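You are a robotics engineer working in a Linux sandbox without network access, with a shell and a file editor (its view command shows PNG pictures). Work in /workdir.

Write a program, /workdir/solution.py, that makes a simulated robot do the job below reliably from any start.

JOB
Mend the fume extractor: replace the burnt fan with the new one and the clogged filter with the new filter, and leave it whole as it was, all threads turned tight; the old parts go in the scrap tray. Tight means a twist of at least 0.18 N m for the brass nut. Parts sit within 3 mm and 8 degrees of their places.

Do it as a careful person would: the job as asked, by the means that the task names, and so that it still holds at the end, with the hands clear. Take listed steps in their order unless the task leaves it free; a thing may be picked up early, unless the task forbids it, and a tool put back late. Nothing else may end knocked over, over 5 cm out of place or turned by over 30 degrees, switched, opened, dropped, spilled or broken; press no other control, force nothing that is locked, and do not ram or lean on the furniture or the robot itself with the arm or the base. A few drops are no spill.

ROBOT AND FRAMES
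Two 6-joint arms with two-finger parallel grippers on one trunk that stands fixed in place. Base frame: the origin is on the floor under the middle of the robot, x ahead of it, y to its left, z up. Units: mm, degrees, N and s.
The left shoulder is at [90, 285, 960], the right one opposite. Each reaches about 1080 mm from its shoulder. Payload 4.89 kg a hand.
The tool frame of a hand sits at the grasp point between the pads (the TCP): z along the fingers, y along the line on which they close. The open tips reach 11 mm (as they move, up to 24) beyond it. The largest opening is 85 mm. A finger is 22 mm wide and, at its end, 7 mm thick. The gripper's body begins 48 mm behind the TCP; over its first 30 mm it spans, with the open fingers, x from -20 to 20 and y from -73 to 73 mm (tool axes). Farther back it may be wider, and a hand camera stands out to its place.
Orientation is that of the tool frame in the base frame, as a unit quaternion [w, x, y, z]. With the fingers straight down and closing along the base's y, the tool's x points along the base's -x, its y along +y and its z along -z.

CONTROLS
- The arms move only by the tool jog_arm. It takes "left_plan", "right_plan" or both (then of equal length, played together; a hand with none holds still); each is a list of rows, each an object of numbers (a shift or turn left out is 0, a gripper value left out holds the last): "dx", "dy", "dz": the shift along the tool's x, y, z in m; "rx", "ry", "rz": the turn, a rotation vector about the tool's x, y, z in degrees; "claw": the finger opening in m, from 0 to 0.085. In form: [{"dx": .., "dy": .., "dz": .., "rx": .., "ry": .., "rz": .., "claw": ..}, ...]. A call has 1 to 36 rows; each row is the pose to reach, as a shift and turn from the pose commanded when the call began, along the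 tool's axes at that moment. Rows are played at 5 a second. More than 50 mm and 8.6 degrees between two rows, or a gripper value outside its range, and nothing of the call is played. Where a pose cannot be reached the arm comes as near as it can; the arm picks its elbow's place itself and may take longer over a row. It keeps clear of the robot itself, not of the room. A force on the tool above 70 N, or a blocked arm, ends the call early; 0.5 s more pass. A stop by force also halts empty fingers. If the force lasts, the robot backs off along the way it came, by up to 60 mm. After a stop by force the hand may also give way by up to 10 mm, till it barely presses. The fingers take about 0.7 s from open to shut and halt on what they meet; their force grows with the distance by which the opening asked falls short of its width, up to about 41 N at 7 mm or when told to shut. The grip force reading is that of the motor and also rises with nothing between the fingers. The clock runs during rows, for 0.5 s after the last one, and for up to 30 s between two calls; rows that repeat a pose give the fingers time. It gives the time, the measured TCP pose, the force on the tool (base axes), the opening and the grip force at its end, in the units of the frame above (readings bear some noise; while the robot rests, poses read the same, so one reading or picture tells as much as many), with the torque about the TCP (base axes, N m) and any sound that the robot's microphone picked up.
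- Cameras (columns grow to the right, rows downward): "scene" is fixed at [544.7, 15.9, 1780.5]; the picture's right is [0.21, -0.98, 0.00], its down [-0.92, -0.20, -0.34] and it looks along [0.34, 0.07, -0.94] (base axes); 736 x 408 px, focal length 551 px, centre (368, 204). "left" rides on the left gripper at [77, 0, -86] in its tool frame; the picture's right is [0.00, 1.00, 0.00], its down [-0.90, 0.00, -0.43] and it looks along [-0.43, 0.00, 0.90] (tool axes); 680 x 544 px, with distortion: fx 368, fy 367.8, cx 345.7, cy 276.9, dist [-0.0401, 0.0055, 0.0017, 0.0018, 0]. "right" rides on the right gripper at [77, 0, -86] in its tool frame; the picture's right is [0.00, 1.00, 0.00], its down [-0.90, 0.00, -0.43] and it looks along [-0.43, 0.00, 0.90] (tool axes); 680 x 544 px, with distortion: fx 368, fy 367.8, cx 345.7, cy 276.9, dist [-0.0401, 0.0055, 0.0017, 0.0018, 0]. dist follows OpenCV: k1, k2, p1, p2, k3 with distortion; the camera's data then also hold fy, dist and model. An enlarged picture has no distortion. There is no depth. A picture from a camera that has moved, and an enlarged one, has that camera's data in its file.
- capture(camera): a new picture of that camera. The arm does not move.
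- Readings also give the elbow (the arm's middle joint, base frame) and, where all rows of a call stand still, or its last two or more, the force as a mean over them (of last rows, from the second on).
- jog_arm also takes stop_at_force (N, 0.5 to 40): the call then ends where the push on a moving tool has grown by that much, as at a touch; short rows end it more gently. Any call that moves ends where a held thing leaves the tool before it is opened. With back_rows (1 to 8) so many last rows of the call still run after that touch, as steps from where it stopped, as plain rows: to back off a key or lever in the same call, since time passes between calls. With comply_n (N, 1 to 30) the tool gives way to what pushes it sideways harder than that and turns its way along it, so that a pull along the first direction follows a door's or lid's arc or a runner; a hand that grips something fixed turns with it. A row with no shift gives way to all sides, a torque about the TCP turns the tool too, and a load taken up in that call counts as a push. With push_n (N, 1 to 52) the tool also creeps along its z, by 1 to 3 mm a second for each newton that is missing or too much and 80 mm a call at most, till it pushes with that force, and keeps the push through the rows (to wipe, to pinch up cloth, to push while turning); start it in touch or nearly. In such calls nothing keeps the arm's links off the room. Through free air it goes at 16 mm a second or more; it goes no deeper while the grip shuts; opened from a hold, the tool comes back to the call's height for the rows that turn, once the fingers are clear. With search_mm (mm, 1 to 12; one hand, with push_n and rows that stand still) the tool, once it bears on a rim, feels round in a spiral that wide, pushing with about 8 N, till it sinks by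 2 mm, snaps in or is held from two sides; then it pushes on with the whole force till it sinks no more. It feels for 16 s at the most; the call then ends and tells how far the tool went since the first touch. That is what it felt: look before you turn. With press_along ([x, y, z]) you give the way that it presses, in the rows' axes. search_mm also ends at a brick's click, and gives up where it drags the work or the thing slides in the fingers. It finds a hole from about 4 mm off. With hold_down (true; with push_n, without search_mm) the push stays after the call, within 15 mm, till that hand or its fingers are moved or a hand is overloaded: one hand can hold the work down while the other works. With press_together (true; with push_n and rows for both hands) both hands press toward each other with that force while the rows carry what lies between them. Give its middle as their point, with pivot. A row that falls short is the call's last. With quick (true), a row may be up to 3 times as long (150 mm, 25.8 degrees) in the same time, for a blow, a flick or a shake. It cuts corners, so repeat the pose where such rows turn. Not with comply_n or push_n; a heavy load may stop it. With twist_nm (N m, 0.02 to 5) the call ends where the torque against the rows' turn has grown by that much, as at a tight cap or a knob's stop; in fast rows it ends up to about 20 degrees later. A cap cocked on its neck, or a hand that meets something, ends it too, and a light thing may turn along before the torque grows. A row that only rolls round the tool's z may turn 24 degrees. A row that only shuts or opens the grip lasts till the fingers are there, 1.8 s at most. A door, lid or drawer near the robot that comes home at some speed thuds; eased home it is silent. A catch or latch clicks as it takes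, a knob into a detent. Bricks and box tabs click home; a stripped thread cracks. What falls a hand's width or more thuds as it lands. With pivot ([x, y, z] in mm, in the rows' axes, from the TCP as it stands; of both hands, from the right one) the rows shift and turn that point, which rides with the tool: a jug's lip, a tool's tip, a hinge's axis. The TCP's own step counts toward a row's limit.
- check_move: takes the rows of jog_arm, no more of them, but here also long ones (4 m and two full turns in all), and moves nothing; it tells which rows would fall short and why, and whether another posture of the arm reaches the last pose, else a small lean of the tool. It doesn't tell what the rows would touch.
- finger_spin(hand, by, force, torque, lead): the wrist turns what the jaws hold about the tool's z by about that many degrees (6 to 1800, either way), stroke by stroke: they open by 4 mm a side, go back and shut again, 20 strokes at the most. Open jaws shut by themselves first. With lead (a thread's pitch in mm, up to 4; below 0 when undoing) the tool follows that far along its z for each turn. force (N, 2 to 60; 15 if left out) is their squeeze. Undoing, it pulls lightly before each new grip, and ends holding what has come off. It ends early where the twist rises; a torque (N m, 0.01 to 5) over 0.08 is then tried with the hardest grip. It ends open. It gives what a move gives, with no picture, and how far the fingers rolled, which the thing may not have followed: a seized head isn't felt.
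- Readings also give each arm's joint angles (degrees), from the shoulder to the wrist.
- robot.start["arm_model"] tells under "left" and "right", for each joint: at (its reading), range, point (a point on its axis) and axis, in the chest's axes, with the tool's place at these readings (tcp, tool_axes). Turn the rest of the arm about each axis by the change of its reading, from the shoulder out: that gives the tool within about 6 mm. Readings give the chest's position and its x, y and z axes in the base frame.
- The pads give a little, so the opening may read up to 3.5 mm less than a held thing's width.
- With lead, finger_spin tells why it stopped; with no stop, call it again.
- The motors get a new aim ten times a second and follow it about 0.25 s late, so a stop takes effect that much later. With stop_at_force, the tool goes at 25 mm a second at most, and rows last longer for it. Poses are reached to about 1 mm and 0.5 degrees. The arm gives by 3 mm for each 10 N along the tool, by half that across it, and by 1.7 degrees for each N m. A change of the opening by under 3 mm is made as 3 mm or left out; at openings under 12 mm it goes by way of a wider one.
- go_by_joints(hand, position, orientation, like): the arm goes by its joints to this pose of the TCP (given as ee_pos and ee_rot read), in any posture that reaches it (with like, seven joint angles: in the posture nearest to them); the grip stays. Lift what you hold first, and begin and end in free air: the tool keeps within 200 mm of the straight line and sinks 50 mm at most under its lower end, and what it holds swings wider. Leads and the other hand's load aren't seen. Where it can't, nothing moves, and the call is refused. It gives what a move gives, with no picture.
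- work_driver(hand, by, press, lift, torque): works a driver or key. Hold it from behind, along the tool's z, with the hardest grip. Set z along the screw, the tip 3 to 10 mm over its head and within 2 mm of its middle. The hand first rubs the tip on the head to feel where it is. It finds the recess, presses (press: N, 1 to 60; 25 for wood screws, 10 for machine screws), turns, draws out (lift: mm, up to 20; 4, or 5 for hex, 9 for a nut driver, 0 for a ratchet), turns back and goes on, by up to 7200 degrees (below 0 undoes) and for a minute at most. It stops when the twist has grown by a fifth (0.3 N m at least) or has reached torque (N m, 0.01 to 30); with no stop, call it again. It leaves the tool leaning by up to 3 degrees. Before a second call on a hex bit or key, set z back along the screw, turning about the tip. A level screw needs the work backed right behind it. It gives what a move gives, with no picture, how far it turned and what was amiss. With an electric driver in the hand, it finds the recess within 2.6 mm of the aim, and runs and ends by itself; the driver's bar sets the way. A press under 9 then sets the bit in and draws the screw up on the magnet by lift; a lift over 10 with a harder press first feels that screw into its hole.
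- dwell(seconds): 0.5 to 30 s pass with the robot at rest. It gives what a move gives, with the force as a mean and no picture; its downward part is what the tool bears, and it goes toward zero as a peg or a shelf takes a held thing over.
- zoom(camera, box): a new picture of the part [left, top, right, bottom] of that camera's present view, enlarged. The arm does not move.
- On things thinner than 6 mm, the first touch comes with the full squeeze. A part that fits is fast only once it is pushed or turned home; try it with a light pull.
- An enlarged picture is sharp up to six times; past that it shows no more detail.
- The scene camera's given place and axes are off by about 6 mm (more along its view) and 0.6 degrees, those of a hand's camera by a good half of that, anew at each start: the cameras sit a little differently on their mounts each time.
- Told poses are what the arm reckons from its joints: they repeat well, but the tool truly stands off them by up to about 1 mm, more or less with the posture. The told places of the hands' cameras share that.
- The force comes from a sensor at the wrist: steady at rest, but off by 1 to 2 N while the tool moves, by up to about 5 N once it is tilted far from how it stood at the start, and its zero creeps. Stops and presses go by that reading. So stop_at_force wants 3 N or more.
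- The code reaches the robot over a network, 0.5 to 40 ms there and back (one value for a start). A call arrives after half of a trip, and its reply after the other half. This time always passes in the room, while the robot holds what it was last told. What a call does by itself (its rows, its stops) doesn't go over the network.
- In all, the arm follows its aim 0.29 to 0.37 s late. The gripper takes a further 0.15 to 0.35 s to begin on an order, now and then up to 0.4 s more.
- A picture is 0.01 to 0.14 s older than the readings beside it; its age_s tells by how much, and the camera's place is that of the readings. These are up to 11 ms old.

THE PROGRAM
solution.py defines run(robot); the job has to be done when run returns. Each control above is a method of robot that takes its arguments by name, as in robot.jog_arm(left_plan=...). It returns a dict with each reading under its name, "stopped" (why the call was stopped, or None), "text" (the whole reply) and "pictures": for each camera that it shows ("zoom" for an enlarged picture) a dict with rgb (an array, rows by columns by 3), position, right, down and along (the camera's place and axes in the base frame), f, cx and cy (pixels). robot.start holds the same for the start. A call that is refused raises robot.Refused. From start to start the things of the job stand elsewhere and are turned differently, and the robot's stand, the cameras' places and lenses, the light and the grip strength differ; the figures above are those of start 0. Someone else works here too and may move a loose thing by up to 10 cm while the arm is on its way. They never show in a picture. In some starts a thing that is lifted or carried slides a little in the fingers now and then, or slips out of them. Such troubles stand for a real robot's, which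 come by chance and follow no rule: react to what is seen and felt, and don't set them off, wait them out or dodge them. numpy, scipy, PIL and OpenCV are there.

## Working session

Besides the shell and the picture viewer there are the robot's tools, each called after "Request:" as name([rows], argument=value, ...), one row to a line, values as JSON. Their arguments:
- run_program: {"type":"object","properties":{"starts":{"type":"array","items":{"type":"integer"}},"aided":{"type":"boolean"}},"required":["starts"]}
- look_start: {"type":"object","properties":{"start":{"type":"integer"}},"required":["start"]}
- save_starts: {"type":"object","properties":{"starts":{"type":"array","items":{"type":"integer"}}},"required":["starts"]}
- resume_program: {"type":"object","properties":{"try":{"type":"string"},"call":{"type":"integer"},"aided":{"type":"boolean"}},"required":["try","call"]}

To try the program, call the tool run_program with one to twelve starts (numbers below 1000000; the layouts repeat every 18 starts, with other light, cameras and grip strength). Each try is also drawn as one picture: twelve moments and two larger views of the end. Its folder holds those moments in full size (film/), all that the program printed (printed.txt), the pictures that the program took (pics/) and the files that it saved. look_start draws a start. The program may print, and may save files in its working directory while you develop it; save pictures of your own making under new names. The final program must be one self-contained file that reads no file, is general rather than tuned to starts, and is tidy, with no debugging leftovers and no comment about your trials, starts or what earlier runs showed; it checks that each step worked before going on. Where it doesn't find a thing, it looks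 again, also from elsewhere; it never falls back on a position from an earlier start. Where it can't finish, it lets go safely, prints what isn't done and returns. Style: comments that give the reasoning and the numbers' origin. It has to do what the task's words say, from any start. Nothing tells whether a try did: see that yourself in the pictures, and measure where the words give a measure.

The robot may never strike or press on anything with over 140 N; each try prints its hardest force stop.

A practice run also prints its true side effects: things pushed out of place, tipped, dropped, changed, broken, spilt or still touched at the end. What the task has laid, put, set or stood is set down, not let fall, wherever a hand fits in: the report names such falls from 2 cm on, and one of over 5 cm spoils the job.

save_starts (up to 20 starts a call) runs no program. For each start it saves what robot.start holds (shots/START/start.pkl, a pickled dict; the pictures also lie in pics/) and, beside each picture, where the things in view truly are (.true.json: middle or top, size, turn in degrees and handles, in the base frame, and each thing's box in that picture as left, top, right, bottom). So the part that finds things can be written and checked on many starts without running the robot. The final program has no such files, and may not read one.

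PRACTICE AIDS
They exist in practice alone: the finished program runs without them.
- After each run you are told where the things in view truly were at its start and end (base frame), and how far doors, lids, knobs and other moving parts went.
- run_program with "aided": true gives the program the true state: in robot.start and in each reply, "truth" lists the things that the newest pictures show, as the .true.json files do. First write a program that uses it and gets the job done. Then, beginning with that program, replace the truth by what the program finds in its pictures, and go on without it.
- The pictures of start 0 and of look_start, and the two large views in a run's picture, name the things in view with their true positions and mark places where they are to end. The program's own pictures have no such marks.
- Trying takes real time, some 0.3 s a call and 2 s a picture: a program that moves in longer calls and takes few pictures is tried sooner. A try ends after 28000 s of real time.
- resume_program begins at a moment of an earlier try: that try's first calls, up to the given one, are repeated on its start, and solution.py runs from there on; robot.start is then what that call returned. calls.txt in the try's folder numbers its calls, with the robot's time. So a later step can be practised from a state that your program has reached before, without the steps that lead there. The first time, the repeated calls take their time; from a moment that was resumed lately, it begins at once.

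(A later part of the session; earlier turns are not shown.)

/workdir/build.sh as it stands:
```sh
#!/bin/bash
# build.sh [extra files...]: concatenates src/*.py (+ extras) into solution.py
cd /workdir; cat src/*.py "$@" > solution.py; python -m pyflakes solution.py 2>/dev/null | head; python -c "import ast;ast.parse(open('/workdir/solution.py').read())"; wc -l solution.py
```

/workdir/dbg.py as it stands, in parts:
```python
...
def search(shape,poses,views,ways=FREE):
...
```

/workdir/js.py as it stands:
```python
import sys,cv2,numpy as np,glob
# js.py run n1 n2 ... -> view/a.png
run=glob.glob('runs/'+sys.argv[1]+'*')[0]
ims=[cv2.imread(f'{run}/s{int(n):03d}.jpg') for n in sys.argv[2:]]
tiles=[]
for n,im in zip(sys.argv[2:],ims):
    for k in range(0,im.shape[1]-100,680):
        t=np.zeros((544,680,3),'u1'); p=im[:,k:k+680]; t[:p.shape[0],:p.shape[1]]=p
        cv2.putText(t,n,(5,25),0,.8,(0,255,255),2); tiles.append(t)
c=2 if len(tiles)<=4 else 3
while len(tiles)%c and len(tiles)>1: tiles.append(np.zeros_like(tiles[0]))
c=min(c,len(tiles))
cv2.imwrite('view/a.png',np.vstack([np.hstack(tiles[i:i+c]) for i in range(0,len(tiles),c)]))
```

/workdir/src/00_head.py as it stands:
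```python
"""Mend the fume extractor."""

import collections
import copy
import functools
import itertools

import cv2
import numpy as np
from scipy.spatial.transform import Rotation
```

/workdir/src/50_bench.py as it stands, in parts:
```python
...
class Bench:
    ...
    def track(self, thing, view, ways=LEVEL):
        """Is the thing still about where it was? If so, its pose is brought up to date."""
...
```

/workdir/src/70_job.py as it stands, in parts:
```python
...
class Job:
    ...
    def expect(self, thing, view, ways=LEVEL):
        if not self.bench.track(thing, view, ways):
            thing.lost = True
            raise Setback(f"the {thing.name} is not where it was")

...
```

```bash
cd /workdir; sed -n '/=====/,$p' runs/020_start5/log.txt | cut -c1-200 | head -150
```

```text
===== take off the first nut
   #42 track white 160 [717.3   0.4 780.2] y-89.8 t0.0 s0.81 n79 c1.00  | from [717.4   0.5 780.2]
   #43 track yellow 26 [716.5 -44.8 867.4] y-89.8 t0.0 s0.93 n67 c1.00  | from [717.5 -44.6 865.7]
146s r creep [715.5 -44.2 915.3] w 38.0 F [-0.1, 0.3, -0.1]  
148s r creep [717.  -44.6 899.4] w 38.0 F [0.2, -0.1, 0.5]  
149s r creep [716.8 -44.5 892.8] w 38.0 F [0.2, 0.0, 0.1]  
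150s r creep [715.9 -45.3 890. ] w 38.0 F [0.1, 0.2, 0.5]  
151s r straddle [716.8 -44.7 886.9] w 38.0 F [-0.2, -0.2, 0.2]  
   #44 track white 160 [717.5   0.  780.2] y-89.7 t0.0 s0.86 n78 c1.00  | from [717.3   0.4 780.2]
   #45 track yellow 26 [716.6 -44.9 867.1] y-89.8 t0.0 s0.90 n65 c1.00  | from [716.7 -45.2 867.4]
220s r spin [717.3 -44.8 890.7] w 38.8 F [0.0, -0.1, -0.4]  ['fingers rolled: -860.0', 'strokes: 6']
221s r grip [717.3 -44.8 890.7] w 38.8 F [-0.3, 0.1, 0.1]  
   #46 track white 160 [717.4   0.1 780.2] y-90.0 t0.0 s1.00 n94 c1.00  | from [717.5   0.  780.2]
   #47 track yellow 26 [717.4 -44.8 868.2] y-90.0 t0.0 s0.94 n68 c1.00  | from [716.3 -44.8 867.1]
222s r reach_for_nut [717.3 -45.  888.6] w 38.8 F [-0.4, 0.4, 0.3]  
   #48 track white 160 [717.2  -0.1 780.2] y-90.0 t0.0 s0.98 n91 c1.00  | from [717.4   0.1 780.2]
   #49 track yellow 26 [717.3 -45.1 868.2] y-90.0 t0.0 s0.97 n70 c1.00  | from [717.2 -45.1 868.2]
224s r creep [717.2 -44.8 892.8] w 38.8 F [-0.4, 0.2, -0.2]  
226s r creep [717.2 -44.9 890.7] w 38.8 F [-0.3, 0.1, -0.1]  
227s r reach_for_nut [717.4 -44.8 889.1] w 38.8 F [-0.2, 0.0, 0.4]  
290s r spin [717.7 -45.  890.6] w 38.8 F [0.0, 0.4, -0.3]  ['fingers rolled: -730.0', 'strokes: 5']
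291s r grip [717.7 -45.  890.6] w 38.8 F [-0.2, 0.5, -0.5]  
   #50 track white 160 [717.2   0.2 780.2] y-90.0 t0.0 s0.97 n89 c1.00  | from [717.2  -0.1 780.2]
   #51 track yellow 26 [717.4 -44.9 870.4] y-90.0 t0.0 s0.96 n69 c1.00  | from [717.3 -44.8 868.2]
293s r reach_for_nut [717.6 -44.8 890.6] w 38.8 F [-0.1, 0.5, -0.2]  
   #52 track white 160 [717.3   0.2 780.2] y-90.0 t0.0 s1.00 n93 c1.00  | from [717.2   0.2 780.2]
   #53 track yellow 26 [717.5 -44.9 870.5] y-90.1 t0.0 s0.96 n69 c1.00  | from [717.5 -44.9 870.4]
295s r creep [717.6 -45.1 895.1] w 38.8 F [-0.2, 0.5, -0.4]  
296s r creep [717.6 -45.1 893. ] w 38.8 F [-0.4, 0.2, -0.1]  
297s r reach_for_nut [717.6 -44.8 891. ] w 38.8 F [-0.3, 0.5, 0.1]  
358s r spin [717.3 -45.1 898.4] w 25.6 F [-0.3, 0.2, -0.7] it has come off its thread and is still held ['fingers rolled: -720.0', 'strokes: 5', 'stopped: it has come off its thread and is still held'
358s r grip [717.3 -45.1 898.4] w 25.6 F [-0.4, 0.1, -0.5]  
360s r lift [717.5 -45.4 903.6] w 25.6 F [-0.2, 0.6, -0.8]  
   #54 check_grip yellow 26 [ 0.7  0.1 21. ] y79.6 t179.7 s1.00 n54 c1.00  | from [-0.2  0.1 20.5]
   #55 check_grip yellow 26 [ 0.7  0.1 21. ] y79.6 t179.4 s0.96 n51 c1.00  | from [ 0.7  0.1 21. ]
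370s r set_down [611.5 -44.9 816.3] w 25.2 F [-0.1, 0.2, 0.0]  
373s r set_down [612.1 -44.6 790.8] w 25.2 F [-0.2, 0.2, 0.8] stopped in row 11 (right hand): the force on the tool change 
   #56 check_grip yellow 26 [ 0.8  0.1 20.7] y81.9 t179.8 s1.00 n52 c1.00  | from [ 0.7  0.1 21. ]
374s r grip [612.1 -44.6 790.7] w 36.4 F [-0.3, 0.4, 0.4]  
376s r release [611.6 -45.  815.4] w 36.4 F [-0.5, 0.2, -0.3]  
   #57 track yellow 26 [612.  -45.2 769.7] y-127.2 t0.0 s0.93 n67 c1.00  | from [612.6 -45.  769.7]
   #58 track yellow 26 [611.8 -45.1 769.2] y-111.6 t0.6 s0.94 n68 c1.00  | from [612.  -45.2 769.7]
===== take off the second nut
   #59 track white 160 [717.9  -0.1 780.2] y-90.1 t0.0 s1.00 n75 c0.88  | from [717.3   0.2 780.2]
   #60 track yellow 26 [718.   44.9 865.9] y-90.1 t0.0 s0.89 n64 c1.00  | from [718.   44.9 865.7]
382s r creep [718.3  44.6 914.1] w 36.4 F [-0.2, 0.2, 0.6]  
384s r creep [718.2  44.7 897.4] w 36.4 F [0.0, -0.1, 0.6]  
386s r creep [718.2  44.4 892. ] w 36.4 F [-0.3, 0.0, 0.5]  
387s r creep [718.   44.4 887.7] w 36.4 F [-0.3, 0.0, 0.6]  
388s r straddle [717.8  44.4 885.8] w 36.4 F [-0.1, -0.2, 0.2]  
   #61 track white 160 [717.4  -0.3 780.2] y-90.1 t0.0 s1.00 n75 c0.89  | from [717.9  -0.1 780.2]
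   #62 track yellow 26 [717.5  44.6 866.1] y-90.1 t0.0 s0.96 n69 c1.00  | from [717.4  44.6 865.9]
464s r spin [718.1  45.1 889.3] w 38.4 F [0.2, 0.1, 0.1]  ['fingers rolled: -930.0', 'strokes: 6']
465s r grip [718.1  45.1 889.3] w 38.4 F [-0.1, 0.0, 0.3]  
   #63 track white 160 [717.5  -0.1 780.2] y-89.9 t0.0 s0.93 n81 c1.00  | from [717.4  -0.3 780.2]
   #64 track yellow 26 [718.4  44.9 869.4] y-89.9 t0.0 s0.88 n63 c1.00  | from [717.6  44.9 866.1]
467s r reach_for_nut [718.2  45.  889.3] w 38.4 F [0.0, 0.0, 0.1]  
   #65 track white 160 [717.5  -0.1 780.2] y-89.9 t0.0 s0.93 n81 c1.00  | from [717.5  -0.1 780.2]
   #66 track yellow 26 [718.3  44.9 869.2] y-90.0 t0.0 s0.89 n64 c1.00  | from [718.4  44.9 869.4]
469s r creep [717.9  44.9 894. ] w 38.4 F [0.1, 0.2, -0.5]  
470s r creep [718.   44.7 892. ] w 38.4 F [-0.1, 0.1, 0.0]  
471s r reach_for_nut [717.9  44.9 888.8] w 38.4 F [0.0, -0.1, 0.6]  
535s r spin [717.4  44.6 892.1] w 38.4 F [0.0, 0.2, -0.2]  ['fingers rolled: -720.0', 'strokes: 5']
536s r grip [717.4  44.6 892.2] w 38.4 F [-0.1, 0.4, 0.0]  
   #67 track white 160 [717.3  -0.3 780.2] y-89.9 t0.0 s0.93 n84 c1.00  | from [717.5  -0.1 780.2]
   #68 track yellow 26 [717.9  44.7 871.3] y-89.9 t0.0 s0.90 n65 c1.00  | from [718.   44.7 869.2]
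538s r reach_for_nut [717.4  44.9 891.1] w 38.4 F [-0.3, 0.1, -0.3]  
   #69 track white 160 [717.3  -0.1 780.2] y-89.9 t0.0 s0.93 n81 c1.00  | from [717.3  -0.3 780.2]
   #70 track yellow 26 [718.   44.8 871.2] y-89.9 t0.0 s0.93 n67 c1.00  | from [717.9  44.8 871.3]
540s r creep [717.4  44.6 896.1] w 38.4 F [-0.3, 0.3, -0.2]  
541s r creep [718.8  44.8 894. ] w 38.4 F [-0.6, -0.4, -0.4]  
542s r reach_for_nut [717.7  45.  890.9] w 38.4 F [0.1, 0.4, 0.3]  
588s r spin [717.4  45.1 898.2] w 25.6 F [0.0, 0.1, -1.1] it has come off its thread and is still held ['fingers rolled: -540.0', 'strokes: 4', 'stopped: it has come off its thread and is still held']
589s r grip [717.4  45.1 898.2] w 25.6 F [0.1, -0.1, -0.8]  
590s r lift [717.4  45.5 903.6] w 25.6 F [0.0, 0.2, -0.9]  
   #71 check_grip yellow 26 [ 0.5  0.1 21. ] y82.3 t179.8 s1.00 n53 c1.00  | from [ 0.2  0.3 19.8]
   #72 check_grip yellow 26 [ 0.5  0.1 21.2] y82.3 t179.4 s1.00 n53 c1.00  | from [ 0.5  0.1 21. ]
600s r set_down [716.2 135.4 817.2] w 25.6 F [0.1, 0.0, -0.1]  
603s r set_down [716.3 135.4 791.1] w 25.6 F [0.0, -0.1, 0.9] stopped in row 11 (right hand): the force on the tool change 
   #73 check_grip yellow 26 [ 0.8  0.1 20.8] y82.3 t179.3 s1.00 n53 c1.00  | from [ 0.5  0.1 21.2]
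605s r grip [716.4 135.3 791.1] w 36.4 F [0.2, 0.0, 0.0]  
606s r release [716.8 134.4 816. ] w 36.4 F [-0.2, -0.2, -0.6]  
   #74 track yellow 26 [716.2 135.2 769.7] y-129.1 t0.0 s0.93 n67 c1.00  | from [716.8 135.  769.7]
   #75 track yellow 26 [716.3 135.  769.8] y-126.2 t1.6 s0.94 n68 c1.00  | from [716.2 135.2 769.7]
===== take off the grille
  plan grille cost 7.0 right 68 lean 0 0.0s
   #76 track white 160 [717.1  -0.7 780.2] y-89.9 t0.0 s0.97 n128 c0.77  | from [717.3  -0.1 780.2]
   #77 track teal 112 [716.9   0.1 853.2] y-90.0 t0.0 s0.79 n144 c1.00  | from [717.1  -0.7 853.2]
614s r creep [717.3  -1.2 898.1] w 68.4 F [0.0, -0.1, 0.0]  
616s r creep [716.6  -0.4 881.9] w 68.4 F [0.4, 0.1, 0.3]  
617s r creep [716.8  -0.3 876.4] w 68.4 F [0.0, -0.1, 0.5]  
619s r creep [717.5   0.3 871.9] w 68.4 F [0.0, -0.3, 0.4]  
620s r straddle [716.7  -0.2 869.9] w 68.4 F [0.0, -0.1, 0.1]  
   #78 track white 160 [717.3   0.1 780.2] y-89.9 t0.0 s1.00 n120 c0.79  | from [717.1  -0.7 780.2]
   #79 track teal 112 [717.2   0.2 853.2] y-89.9 t0.0 s0.85 n154 c1.00  | from [717.2   0.8 853.2]
622s r grip [716.6   0.3 870.2] w 56.0 F [0.0, 0.1, -0.1]  
625s r lift [716.8   0.2 898.6] w 56.0 F [0.1, -0.1, -0.8]  
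   #80 check_grip teal 112 [ 0.6  0.1 16.9] y-0.3 t179.4 s0.91 n150 c1.00  | from [ 0.3 -0.6 17. ]
   #81 check_grip teal 112 [ 0.5  0.1 17. ] y-0.3 t178.8 s0.88 n145 c1.00  | from [ 0.6  0.1 16.9]
637s r set_down [ 612.1 -165.1  809. ] w 56.0 F [0.1, -0.3, -0.6]  
639s r set_down [ 612.9 -165.   784.5] w 56.0 F [-0.4, 0.2, 0.5] stopped in row 10 (right hand): the force on the tool change 
   #82 check_grip teal 112 [ 0.5  0.1 16.9] y-0.3 t178.9 s0.93 n153 c1.00  | from [ 0.5  0.1 17. ]
641s r grip [ 612.1 -164.4  784.6] w 66.0 F [-0.2, -0.4, 0.1]  
643s r release [ 612.3 -165.6  809.4] w 66.0 F [0.3, -0.2, -0.7]  
   #83 track teal 112 [ 612.  -165.1  767.2] y-90.0 t0.0 s0.93 n169 c1.00  | from [ 612.4 -165.2  767.2]
   #84 track teal 112 [ 612. -165.  767.] y-90.0 t0.3 s0.97 n177 c1.00  | from [ 612.  -165.1  767.2]
===== scrap the clogged filter
  plan clogged filter cost 12.8 right 68 lean 0 0.6s
   #85 track white 160 [717.3  -0.2 780.2] y-89.9 t0.0 s1.00 n120 c1.00  | from [717.3   0.1 780.2]
   #86 track tan 112 [716.5  -0.  840.2] y-89.8 t0.0 s0.87 n158 c1.00  | from [717.3  -0.2 840.2]
653s r creep [717.   -0.6 882.1] w 68.8 F [-0.2, -0.1, -0.2]  
655s r creep [715.6  -0.4 866.5] w 68.8 F [0.4, -0.3, -0.2]  
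656s r creep [716.5   0.6 860.4] w 68.8 F [0.0, 0.0, 0.0]  
658s r creep [716.4  -0.6 856.3] w 68.8 F [0.1, 0.0, 0.3]  
659s r straddle [716.5  -0.7 854.4] w 68.8 F [0.1, -0.3, 0.0]  
   #87 track white 160 [717.2  -0.  780.2] y-89.9 t0.0 s1.00 n94 c0.81  | from [717.3  -0.2 780.2]
   #88 track tan 112 [716.4   0.3 840.2] y-89.8 t0.0 s0.86 n156 c1.00  | from [716.4   0.2 840.2]
662s r grip [716.6  -0.4 854.6] w 56.0 F [0.0, -0.3, -0.1]  
665s r lift [716.3  -0.5 898.9] w 56.0 F [-0.1, -0.2, -0.7]  
   #89 check_grip tan 112 [-0.6  0.1 14. ] y-0.4 t179.6 s0.95 n141 c1.00  | from [-0.5  0.2 14.4]
   #90 check_grip tan 112 [-0.6  0.1 13.9] y-0.3 t179.6 s0.94 n140 c1.00  | from [-0.6  0.1 14. ]
   #91 track red 210 [ 737.5 -270.9  774.1] y-89.9 t0.0 s0.86 n92 c0.71  | from [ 737.8 -270.   774.1]
678s r set_down [ 736.5 -308.6  813.8] w 56.0 F [0.2, 0.1, -0.5]  
681s r set_down [ 736.9 -309.2  788.1] w 56.0 F [0.4, -0.2, 0.3] stopped in row 11 (right hand): the force on the tool change 
   #92 check_grip tan 112 [-0.6  0.1 13.9] y-0.3 t179.6 s0.93 n138 c0.97  | from [-0.6  0.1 13.9]
683s r grip [ 736.8 -309.4  788. ] w 60.8 F [0.1, 0.1, 0.1]  
684s r release [ 736.4 -309.1  812.6] w 60.8 F [-0.2, -0.3, -0.7]  
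   #93 track tan 112 [ 736.8 -308.4  774.1] y-90.0 t0.0 s0.96 n174 c0.98  | from [ 736.8 -308.5  774.1]
===== take off the duct
  plan duct cost 15.7 right 68 lean 0 0.0s
   #94 track white 160 [717.1  -0.2 780.2] y-89.9 t0.0 s0.99 n121 c1.00  | from [717.2  -0.  780.2]
   #95 track yellow 112 [716.3  -0.  825.2] y-89.9 t0.0 s0.93 n149 c1.00  | from [717.1  -0.2 825.2]
692s r creep [716.7   0.3 869.3] w 68.0 F [-0.5, -0.2, 0.4]  
694s r creep [716.5   0.1 852.8] w 68.0 F [0.2, 0.0, 0.4]  
695s r creep [716.3   0.  846.3] w 68.0 F [-0.1, -0.4, 0.5]  
697s r creep [716.3  -0.1 842.2] w 68.0 F [-0.1, -0.4, 0.2]  
698s r straddle [716.4  -0.1 839.9] w 68.0 F [0.0, 0.1, 0.6]  
   #96 track white 160 [717.2   0.  780.3] y-89.9 t0.0 s0.99 n87 c0.93  | from [717.1  -0.2 780.2]
   #97 track yellow 112 [716.4   0.1 825.3] y-89.9 t0.0 s0.90 n144 c1.00  | from [716.4   0.2 825.3]
701s r grip [716.6  -0.2 840.1] w 56.0 F [0.3, -0.6, 0.4]  
705s r lift [716.6  -0.9 899.1] w 56.0 F [0.2, 0.0, -0.8]  
   #98 check_grip yellow 112 [-0.   0.1 14.7] y0.0 t179.4 s0.99 n140 c1.00  | from [-0.3  0.2 14.9]
   #99 check_grip yellow 112 [-0.   0.1 14.7] y0.0 t179.4 s0.99 n140 c1.00  | from [-0.   0.1 14.7]
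718s r set_down [ 612.5 -314.7  810.2] w 56.0 F [0.0, -0.1, -0.2]  
721s r set_down [ 612.7 -314.6  784.3] w 56.0 F [-0.2, -0.2, 1.3] stopped in row 11 (right hand): the force on the tool change 
   #100 check_grip yellow 112 [-0.1  0.1 14.7] y-0.0 t179.4 s0.98 n138 c1.00  | from [-0.   0.1 14.7]
722s r grip [ 612.7 -314.7  784.3] w 66.0 F [0.3, 0.0, -0.2]  
724s r release [ 612.9 -314.7  809.6] w 66.0 F [0.1, -0.3, -0.7]  
   #101 track yellow 112 [ 612.6 -314.6  769.2] y-90.0 t0.0 s0.96 n154 c1.00  | from [ 612.5 -314.3  769.2]
   #102 track yellow 112 [ 612.6 -314.5  769. ] y-90.0 t0.3 s1.00 n160 c1.00  | from [ 612.6 -314.6  769.2]
```

```bash
cd /workdir && cp solution.py sol_first_ok.py; sed -n '/===== put on the new fan/,$p' runs/020_start5/log.txt | grep -v creep | cut -c1-170 | sed 's/  | from.*//' | head -170
```

```text
===== put on the new fan
  plan new fan cost 3.8 right 62 lean 0 0.1s
   #112 track blue 50 [616.4  80.4 771.9] y22.5 t0.0 s0.77 n136 c0.93
   #113 track blue 50 [616.5  80.3 772.3] y22.4 t0.3 s0.76 n134 c0.92
781s r straddle [616.7  80.4 785.6] w 62.8 F [0.1, -0.1, 0.5]  
   #114 track blue 50 [616.4  80.5 771.9] y22.5 t0.0 s0.83 n146 c0.93
   #115 track blue 50 [616.4  80.5 772.1] y22.6 t0.3 s0.82 n145 c0.93
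784s r grip [616.9  80.6 785.7] w 50.0 F [0.0, -0.2, 0.2]  
786s r lift [616.7  80.6 801. ] w 50.0 F [-0.1, -0.1, -0.7]  
   #116 check_grip blue 50 [-0.5  0.2 14. ] y-90.2 t179.5 s0.90 n111 c0.93
   #117 check_grip blue 50 [-0.2  0.2 13.8] y-90.1 t179.6 s0.90 n112 c0.89
   #118 track white 160 [717.2   0.1 780.3] y-89.9 t0.0 s0.97 n102 c1.00
802s r fit_on [717.6  -0.1 821.3] w 50.0 F [-1.9, -1.3, 6.4]  
   #119 check_grip blue 50 [-0.4  0.2 13.9] y-90.0 t179.8 s0.85 n106 c0.71
   #120 track white 160 [717.2  -0.2 780.3] y-89.9 t0.0 s0.92 n91 c0.95
  off seat [ 0.6 -0.8  0.6]
804s r grip [717.6  -0.1 821.4] w 59.6 F [-0.3, -0.7, 0.2]  
806s r release [717.8  -1.  843.2] w 59.6 F [-0.1, -0.4, 0.2]  
   #121 track white 160 [717.1  -0.5 780.3] y-89.9 t0.0 s0.73 n74 c0.94
   #122 track white 160 [717.1  -0.5 780.2] y-89.9 t0.0 s0.73 n83 c0.94
   #123 track blue 50 [717.4   0.5 807.4] y-0.2 t0.4 s0.89 n157 c0.73
===== put on the duct
  plan duct cost 0.0 right 68 lean 0 0.0s
   #124 track yellow 112 [ 612.5 -314.6  769.2] y-90.0 t0.0 s0.98 n157 c1.00
   #125 track yellow 112 [ 612.5 -314.6  769.1] y-90.0 t0.4 s0.99 n159 c1.00
824s r straddle [ 612.8 -314.7  784.4] w 67.6 F [0.3, -0.1, 0.1]  
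   #126 track yellow 112 [ 612.7 -314.7  769.2] y-90.0 t0.0 s0.97 n155 c1.00
   #127 track yellow 112 [ 612.7 -314.6  768.9] y-90.0 t0.2 s1.00 n160 c1.00
827s r grip [ 612.7 -314.5  784.6] w 56.0 F [0.0, 0.0, 4.4]  
829s r lift [ 612.  -314.5  799.2] w 56.0 F [-0.2, -0.1, -0.8]  
   #128 check_grip yellow 112 [ 0.3  0.1 15.6] y-0.1 t179.2 s0.99 n139 c1.00
   #129 check_grip yellow 112 [ 0.2  0.1 15.6] y-0.1 t179.2 s0.99 n140 c1.00
   #130 track white 160 [717.2  -0.5 780.2] y-89.8 t0.0 s1.00 n59 c1.00
847s r fit_on [718.1  -0.5 848.7] w 56.0 F [0.3, -0.3, -0.3]  
849s r fit_on [717.8  -0.3 841.4] w 56.0 F [-1.2, -0.4, 6.8]  
   #131 check_grip yellow 112 [ 0.2  0.1 15.7] y-0.1 t179.3 s0.88 n124 c1.00
   #132 track white 160 [717.2  -0.2 780.2] y-89.9 t0.0 s1.00 n77 c1.00
  off seat [0.4 0.5 0.3]
852s r grip [717.7  -0.3 841.4] w 66.0 F [0.0, -0.1, 0.0]  
853s r release [718.1   0.  862.1] w 66.0 F [0.0, -0.2, 0.0]  
   #133 track white 160 [717.4   0.2 780.2] y-89.9 t0.0 s0.99 n93 c1.00
   #134 track white 160 [717.4   0.2 780.2] y-89.9 t0.0 s0.99 n93 c1.00
   #135 track yellow 112 [717.7  -0.  825.7] y-90.1 t0.2 s0.88 n140 c0.99
===== put on the new filter
  plan new filter cost 1.3 right 68 lean 0 0.0s
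   #136 track white 112 [613.  246.5 769.6] y-55.6 t0.0 s0.87 n159 c1.00
   #137 track white 112 [613.2 246.3 770.3] y-55.7 t0.1 s0.95 n173 c1.00
871s r straddle [613.  246.6 784.6] w 68.8 F [-0.1, -0.1, 0.1]  
   #138 track white 112 [612.9 246.5 769.6] y-55.7 t0.0 s0.92 n167 c1.00
   #139 track white 112 [613.  246.3 770.1] y-55.7 t0.1 s0.93 n170 c1.00
874s r grip [613.1 246.6 783.9] w 56.0 F [-0.2, -0.1, 0.3]  
876s r lift [612.4 246.2 799.1] w 56.0 F [-0.1, 0.0, -0.8]  
   #140 check_grip white 112 [ 0.4  0.2 13.8] y-0.1 t179.5 s0.94 n138 c1.00
   #141 check_grip white 112 [ 0.4  0.2 13.8] y-0.1 t179.5 s0.95 n140 c1.00
   #142 track white 160 [717.4  -0.7 780.2] y-89.9 t0.0 s0.93 n54 c1.00
892s r fit_on [717.9  -0.2 854.4] w 56.0 F [-1.4, -0.2, 8.7]  
893s r fit_on [717.9  -0.2 854.4] w 56.0 F [-0.7, 0.6, 7.6]  
   #143 check_grip white 112 [ 0.3  0.1 13.9] y-0.1 t179.5 s0.86 n127 c1.00
   #144 track white 160 [717.2   0.1 780.3] y-89.9 t0.1 s1.00 n80 c0.81
  off seat [0.8 0.3 0.1]
896s r grip [717.9  -0.2 854.4] w 66.0 F [-0.1, 0.3, 0.2]  
898s r release [717.8  -0.6 875.2] w 65.6 F [0.1, 0.0, -0.4]  
   #145 track white 160 [717.1  -0.2 780.3] y-89.9 t0.1 s1.00 n120 c0.79
   #146 track white 160 [717.1  -0.2 780.3] y-89.9 t0.1 s1.00 n120 c0.79
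   #147 track white 112 [717.5  -0.7 840.6] y-89.9 t0.0 s0.91 n165 c1.00
===== put on the grille
  plan grille cost 0.0 right 68 lean 0 0.0s
   #148 track teal 112 [ 611.8 -164.8  767.2] y-90.0 t0.0 s0.96 n175 c1.00
   #149 track teal 112 [ 611.8 -164.8  767.1] y-90.0 t0.5 s0.96 n175 c1.00
916s r straddle [ 611.7 -165.9  784.3] w 68.8 F [-0.1, -0.1, 0.4]  
   #150 track teal 112 [ 612.  -164.9  767.2] y-90.0 t0.0 s0.92 n167 c1.00
   #151 track teal 112 [ 612.  -164.8  766.9] y-90.0 t0.0 s0.93 n170 c1.00
918s r grip [ 611.7 -165.9  784.4] w 56.0 F [0.0, -0.4, 0.5]  
920s r lift [ 611.9 -165.7  798.8] w 56.0 F [-0.1, -0.2, -0.7]  
   #152 check_grip teal 112 [-0.9  0.1 17.5] y-0.1 t179.3 s0.88 n146 c1.00
   #153 check_grip teal 112 [-1.   0.1 17.7] y0.1 t178.9 s0.87 n143 c1.00
   #154 track white 160 [717.3  -0.6 780.3] y-89.9 t0.1 s1.00 n60 c1.00
936s r fit_on [717.9  -1.6 871.3] w 56.0 F [-1.0, -0.8, 5.9]  
   #155 check_grip teal 112 [-1.1  0.1 18. ] y0.0 t179.3 s0.87 n143 c1.00
   #156 track white 160 [717.2  -0.4 780.3] y-89.8 t0.1 s0.97 n95 c0.80
  off seat [0.5 0.1 0.4]
938s r grip [717.9  -1.6 871.3] w 66.0 F [-0.2, -0.5, 0.1]  
940s r release [717.6  -1.4 892.3] w 66.0 F [-0.2, -0.1, -0.5]  
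   #157 track white 160 [717.1  -0.2 780.3] y-89.9 t0.1 s0.99 n131 c0.78
   #158 track white 160 [717.1  -0.2 780.3] y-89.9 t0.1 s1.00 n132 c0.78
   #159 track teal 112 [717.4  -0.4 853.3] y-90.0 t0.3 s0.79 n144 c1.00
===== screw on the first nut
  plan first nut cost 6.5 right 38 lean 0 0.8s
   #160 track yellow 26 [612.  -45.  769.6] y-138.0 t0.0 s0.93 n67 c1.00
   #161 track yellow 26 [612.2 -45.1 769.6] y-139.8 t1.8 s0.92 n66 c1.00
958s r straddle [612.3 -44.8 788.5] w 38.0 F [-0.3, -0.1, 0.8]  
   #162 track yellow 26 [611.8 -44.8 769.6] y-138.0 t0.0 s0.94 n68 c1.00
   #163 track yellow 26 [611.5 -45.1 770.2] y-138.0 t0.2 s0.94 n68 c1.00
960s r grip [612.3 -44.8 788.5] w 25.6 F [-0.5, -0.4, 0.5]  
962s r lift [612.  -44.8 803.1] w 25.6 F [-0.2, -0.6, -0.8]  
   #164 check_grip yellow 26 [ 0.6  0.1 18.7] y-0.0 t179.5 s0.96 n50 c1.00
   #165 check_grip yellow 26 [ 0.3  0.2 19.5] y-0.1 t178.6 s0.92 n49 c1.00
   #166 track white 160 [718.   -0.  780.3] y-90.4 t0.1 s0.75 n73 c1.00
973s r fit_on [717.3 -45.4 891.2] w 25.6 F [-2.4, -0.9, 6.6]  
   #167 check_grip yellow 26 [ 0.8  0.2 18.9] y-0.1 t178.1 s1.00 n53 c1.00
   #168 track white 160 [717.3  -0.2 780.3] y-89.7 t0.1 s0.85 n80 c1.00
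  off seat [0.6 6.5 0.7]
976s r grip [717.4 -45.4 891.3] w 36.4 F [-0.1, -0.4, 0.7]  
977s r release [717.2 -45.5 913. ] w 36.4 F [-0.4, -0.3, -0.1]  
   #169 track white 160 [717.3  -0.4 780.3] y-89.7 t0.1 s0.79 n77 c1.00
   #170 track yellow 26 [717.4 -45.  871.6] y-150.6 t0.6 s0.90 n65 c1.00
   #171 track white 160 [718.1  -0.2 780.3] y-90.3 t0.1 s0.76 n74 c1.00
   #172 track yellow 26 [717.5 -45.  871.8] y-151.2 t0.6 s0.88 n63 c1.00
987s r straddle [717.4 -45.1 891.6] w 36.4 F [-0.5, 0.2, 0.7]  
   #173 track white 160 [717.3  -0.3 780.3] y-89.7 t0.1 s0.80 n74 c1.00
   #174 track yellow 26 [717.2 -45.1 872. ] y-150.5 t0.6 s0.94 n68 c1.00
1054s r spin [717.4 -45.  888.9] w 38.4 F [-0.2, -0.4, 0.0]  ['fingers rolled: 1060.0', 'strokes: 7']
1054s r grip [717.4 -45.  888.9] w 38.4 F [-0.1, -0.4, 0.1]  
   #175 track white 160 [717.3  -0.4 780.3] y-89.9 t0.1 s1.00 n63 c0.88
   #176 track yellow 26 [717.  -45.6 868.6] y-150.8 t0.6 s0.96 n69 c1.00
1056s r reach_for_nut [716.9 -45.7 888.7] w 38.4 F [0.0, -0.3, 0.2]  
   #177 track white 160 [717.5  -0.4 780.3] y-90.0 t0.1 s1.00 n61 c0.74
   #178 track yellow 26 [717.4 -45.4 868.8] y-150.8 t0.6 s0.96 n69 c1.00
1061s r reach_for_nut [717.  -45.4 888.4] w 38.4 F [-0.3, -0.2, 0.1]  
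1123s r spin [716.6 -45.5 887.3] w 38.4 F [0.1, -0.4, -0.1]  ['fingers rolled: 900.0', 'strokes: 6']
1124s r grip [716.6 -45.4 887.3] w 38.4 F [0.2, -0.3, 0.2]  
   #179 track white 160 [717.2  -0.5 780.3] y-90.1 t0.1 s1.00 n61 c0.74
   #180 track yellow 26 [717.  -45.4 866.4] y-151.0 t0.6 s0.94 n68 c1.00
1126s r reach_for_nut [716.9 -45.4 886.3] w 38.4 F [0.2, -0.2, 0.1]  
   #181 track white 160 [717.3  -0.4 780.3] y-90.1 t0.1 s1.00 n61 c0.74
   #182 track yellow 26 [717.2 -45.3 866.5] y-150.9 t0.6 s0.90 n65 c1.00
1130s r reach_for_nut [716.9 -45.5 886.9] w 38.4 F [0.0, -0.5, 0.4]  
1164s r spin [717.2 -45.7 886.7] w 38.4 F [0.2, -0.9, 0.3] the twist at the wrist rose to the torque asked for ['fingers rolled: 205.0', 'strokes: 4', 'stopped: the twist
1165s r grip [717.2 -45.7 886.7] w 38.4 F [0.0, -0.6, 0.2]  
   #183 track white 160 [716.8  -0.6 780.3] y-90.0 t0.1 s0.82 n73 c1.00
   #184 track yellow 26 [716.5 -45.5 865.8] y-150.9 t0.6 s0.90 n65 c1.00
===== screw on the second nut
  plan second nut cost 7.2 right 38 lean 0 0.9s
   #185 track yellow 26 [716.  135.9 769.7] y-130.7 t0.0 s0.88 n63 c1.00
   #186 track yellow 26 [716.3 135.7 769.2] y-130.9 t0.5 s0.88 n63 c1.00
1183s r straddle [715.6 136.  788.2] w 38.4 F [-0.2, -0.8, 0.5]  
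   #187 track yellow 26 [716.  135.9 769.7] y-121.2 t0.0 s0.92 n66 c1.00
   #188 track yellow 26 [715.8 136.1 770.1] y-121.2 t0.1 s0.93 n67 c1.00
1185s r grip [715.6 136.  788.4] w 25.2 F [-0.2, -0.6, 0.8]  
1187s r lift [715.8 136.1 803.1] w 25.2 F [-0.4, -0.5, -0.5]  
   #189 check_grip yellow 26 [ 0.   0.2 18.2] y-99.5 t179.9 s1.00 n53 c1.00
   #190 check_grip yellow 26 [-0.3  0.3 18.5] y-98.4 t178.7 s1.00 n52 c1.00
   #191 track white 160 [717.1  -0.2 780.3] y-90.1 t0.1 s0.79 n77 c1.00
1198s r fit_on [716.4  45.2 890.5] w 25.2 F [0.1, -0.6, 1.2] stopped in row 8 (right hand): the force on the tool changed 
   #192 check_grip yellow 26 [ 0.   0.3 18. ] y-99.0 t178.4 s0.98 n52 c1.00
   #193 track white 160 [716.8  -0.3 780.3] y-89.8 t0.1 s0.77 n74 c1.00
  off seat [0.5 6.8 0.5]
1200s r grip [716.4  45.2 890.5] w 36.0 F [0.1, -0.8, 0.6]  
1202s r release [716.9  45.7 915.4] w 36.0 F [0.0, -0.6, -0.5]  
   #194 track white 160 [716.6  -0.3 780.3] y-89.9 t0.1 s0.82 n80 c1.00
   #195 track yellow 26 [716.   45.1 872.4] y-119.4 t0.5 s0.92 n66 c1.00
   #196 track white 160 [716.6  -0.2 780.3] y-89.9 t0.1 s0.79 n77 c1.00
   #197 track yellow 26 [716.1  45.2 872.8] y-119.3 t0.5 s0.90 n65 c1.00
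1212s r straddle [716.3  44.7 892.4] w 39.2 F [0.1, -0.5, 0.5]  
   #198 track white 160 [716.7  -0.5 780.3] y-89.8 t0.1 s0.77 n72 c1.00
   #199 track yellow 26 [716.2  45.  872.5] y-119.3 t0.5 s0.90 n65 c1.00
1276s r spin [716.3  44.8 891. ] w 38.4 F [-0.3, -0.4, 0.2]  ['fingers rolled: 990.0', 'strokes: 7']
1277s r grip [716.3  44.8 891. ] w 38.4 F [-0.1, -0.3, 0.1]  
   #200 track white 160 [717.4  -0.5 780.3] y-89.8 t0.1 s0.93 n87 c1.00
   #201 track yellow 26 [716.8  45.  869.9] y-119.3 t0.5 s0.92 n66 c1.00
1279s r reach_for_nut [716.4  44.9 889.5] w 38.4 F [0.2, -0.7, 0.2]  
   #202 track white 160 [716.8  -0.7 780.3] y-89.8 t0.1 s1.00 n94 c1.00
   #203 track yellow 26 [716.5  44.5 869. ] y-119.2 t0.4 s0.85 n61 c1.00
1284s r reach_for_nut [716.6  44.4 889. ] w 38.4 F [0.1, -0.4, 0.5]  
1345s r spin [716.5  44.8 886.3] w 38.4 F [-0.4, -0.7, 0.4]  ['fingers rolled: 900.0', 'strokes: 6']
1346s r grip [716.5  44.8 886.3] w 38.4 F [-0.3, -0.8, 0.1]  
   #204 track white 160 [716.7  -0.4 780.3] y-89.7 t0.1 s1.00 n93 c1.00
   #205 track yellow 26 [716.5  44.8 866.8] y-119.2 t0.4 s0.86 n62 c1.00
1348s r reach_for_nut [716.4  44.9 886.7] w 38.4 F [0.2, -0.8, 0.5]  
   #206 track white 160 [716.7  -0.5 780.3] y-89.7 t0.1 s1.00 n93 c1.00
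```

View /workdir/runs/020_start5/film.png

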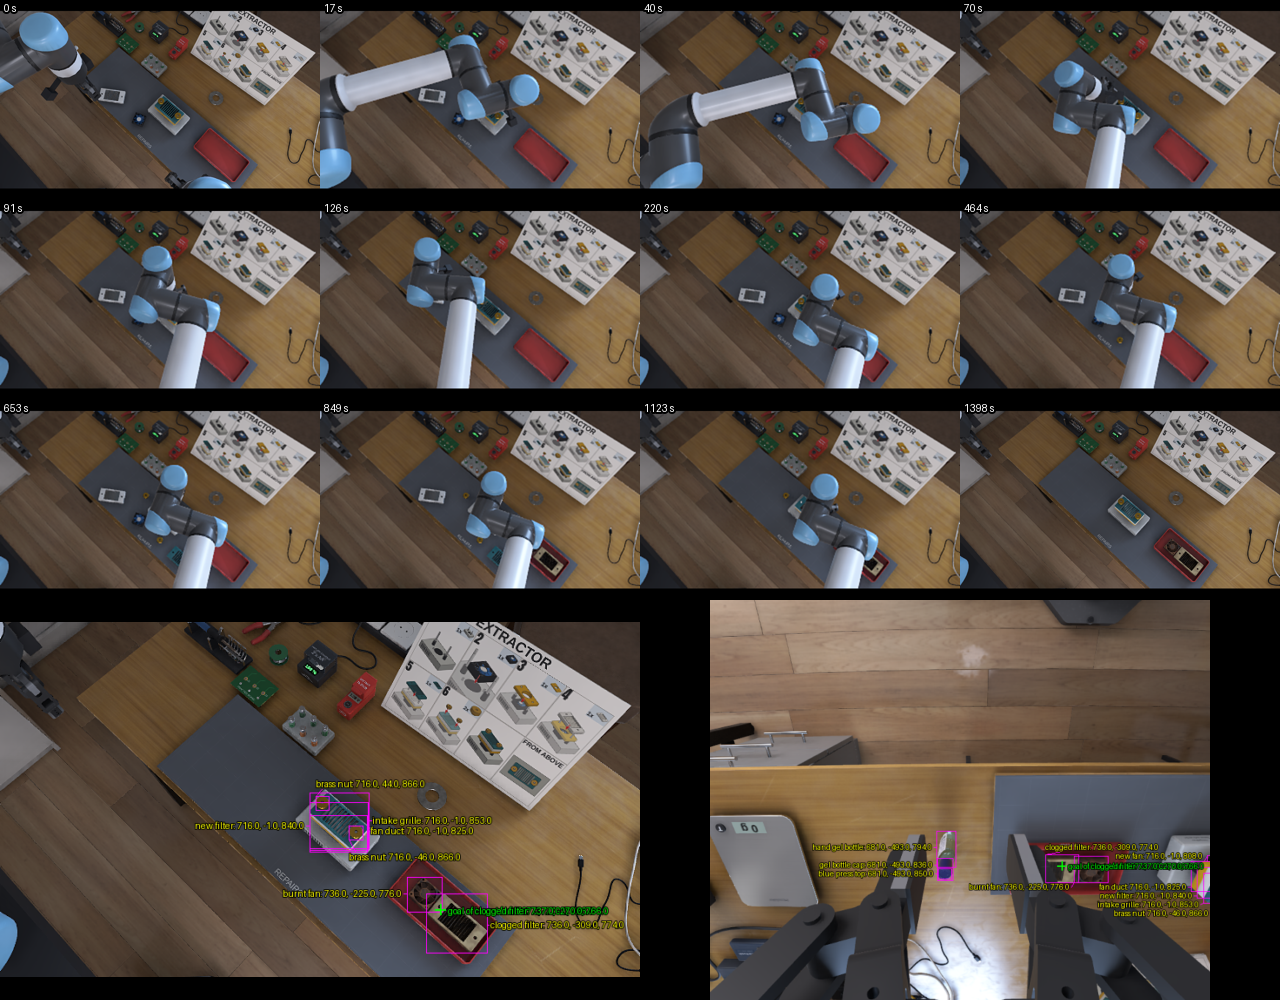

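```bash
cd /workdir && python js.py 020 118 130 142 154 166 119
```

```text
(no output)
```

View /workdir/view/a.png

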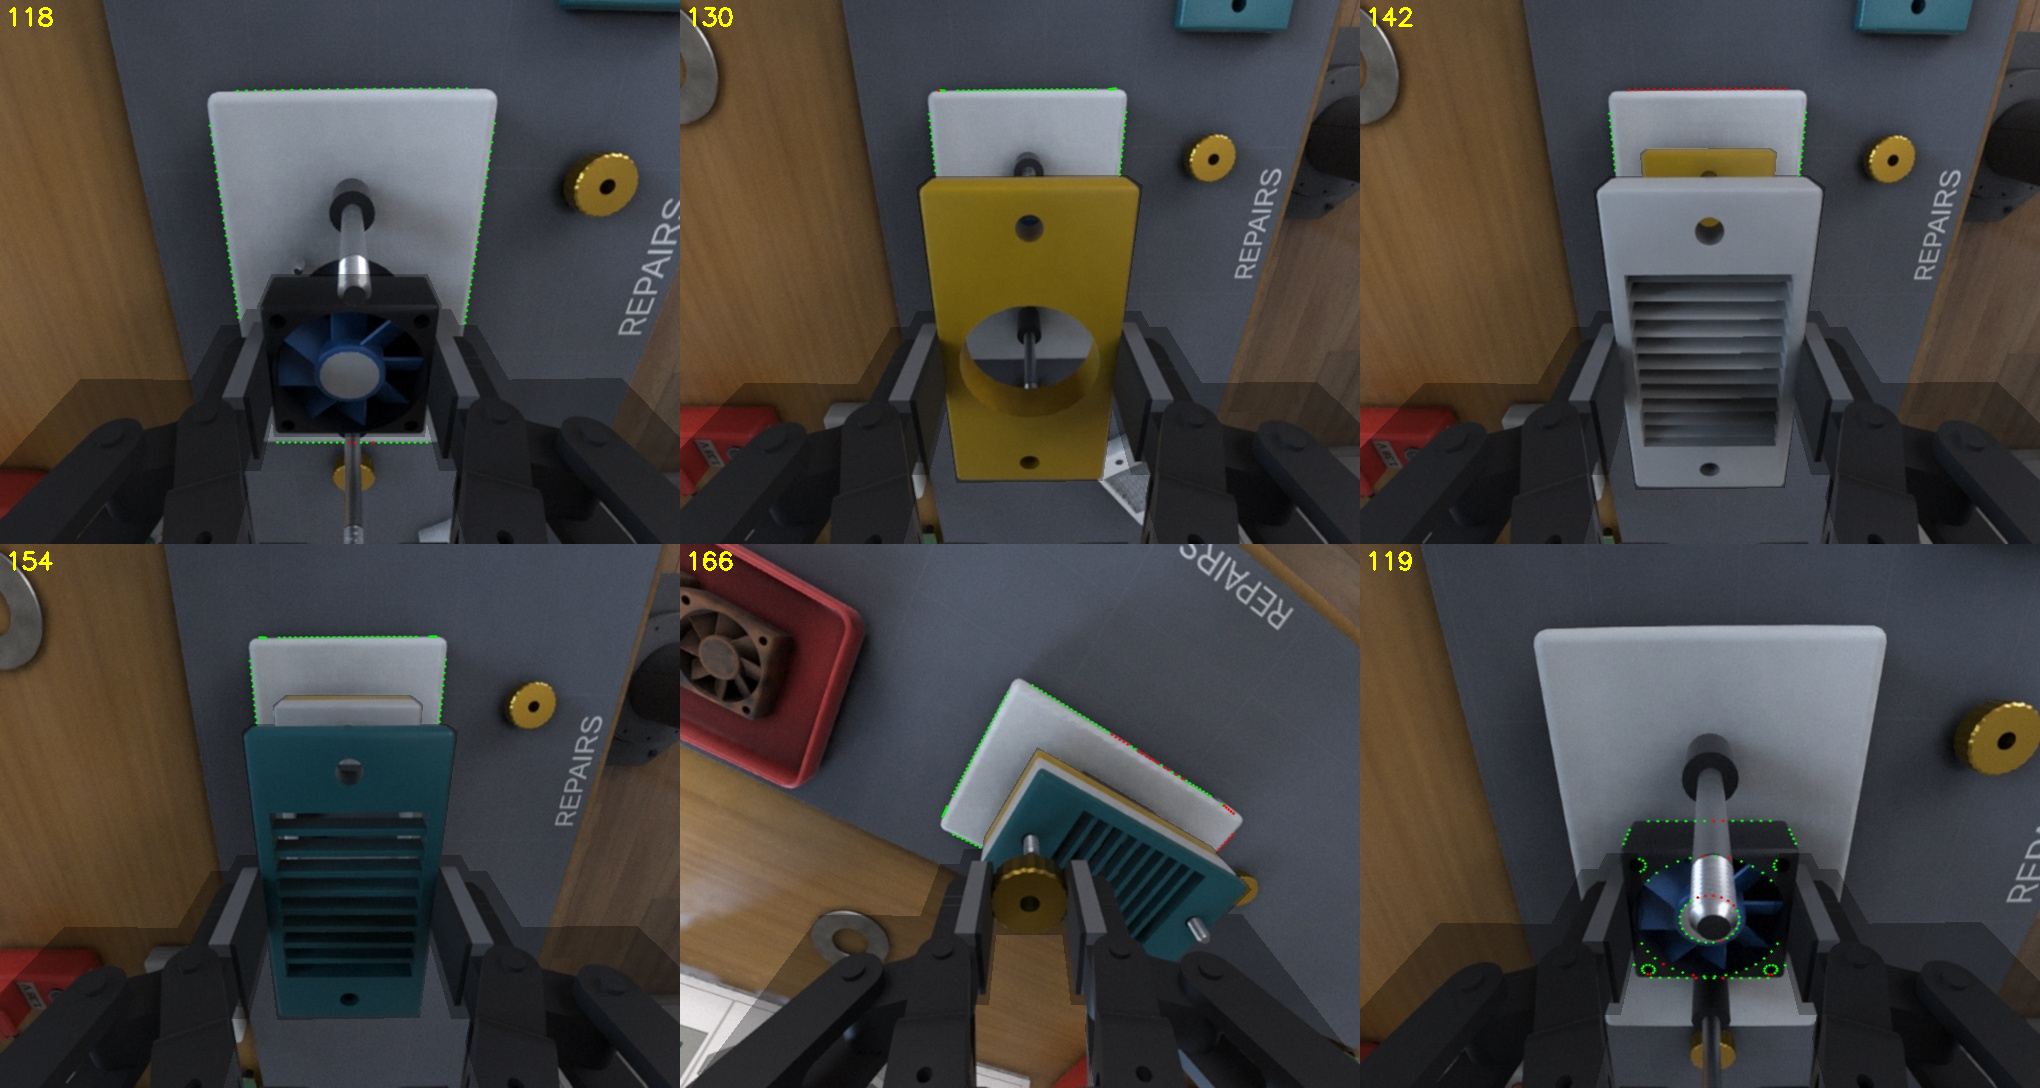

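```bash
cd /workdir && python - <<'E'
def sub(f,a,b,n=1):
    s=open(f).read(); assert a in s,(f,a); open(f,'w').write(s.replace(a,b,n))
f='src/70_job.py'
sub(f,'''            stiff, rolled = "torque asked" in text, abs(arm.reply["fingers rolled"])
''','''            stiff, rolled = "torque asked" in text, re.search(r"fingers rolled: -?(\\d+)", text)
''')
sub(f,"if stiff and was_stiff and rolled < 15:","if stiff and was_stiff and rolled and int(rolled[1]) < 15:")
sub(f,"        if not self.bench.track(thing, view, ways):","        if not (view and self.bench.track(thing, view, ways)):")
sub('src/00_head.py',"import itertools\n","import itertools\nimport re\n")
E
./build.sh dbg.py
```

```text
1775 solution.py
```

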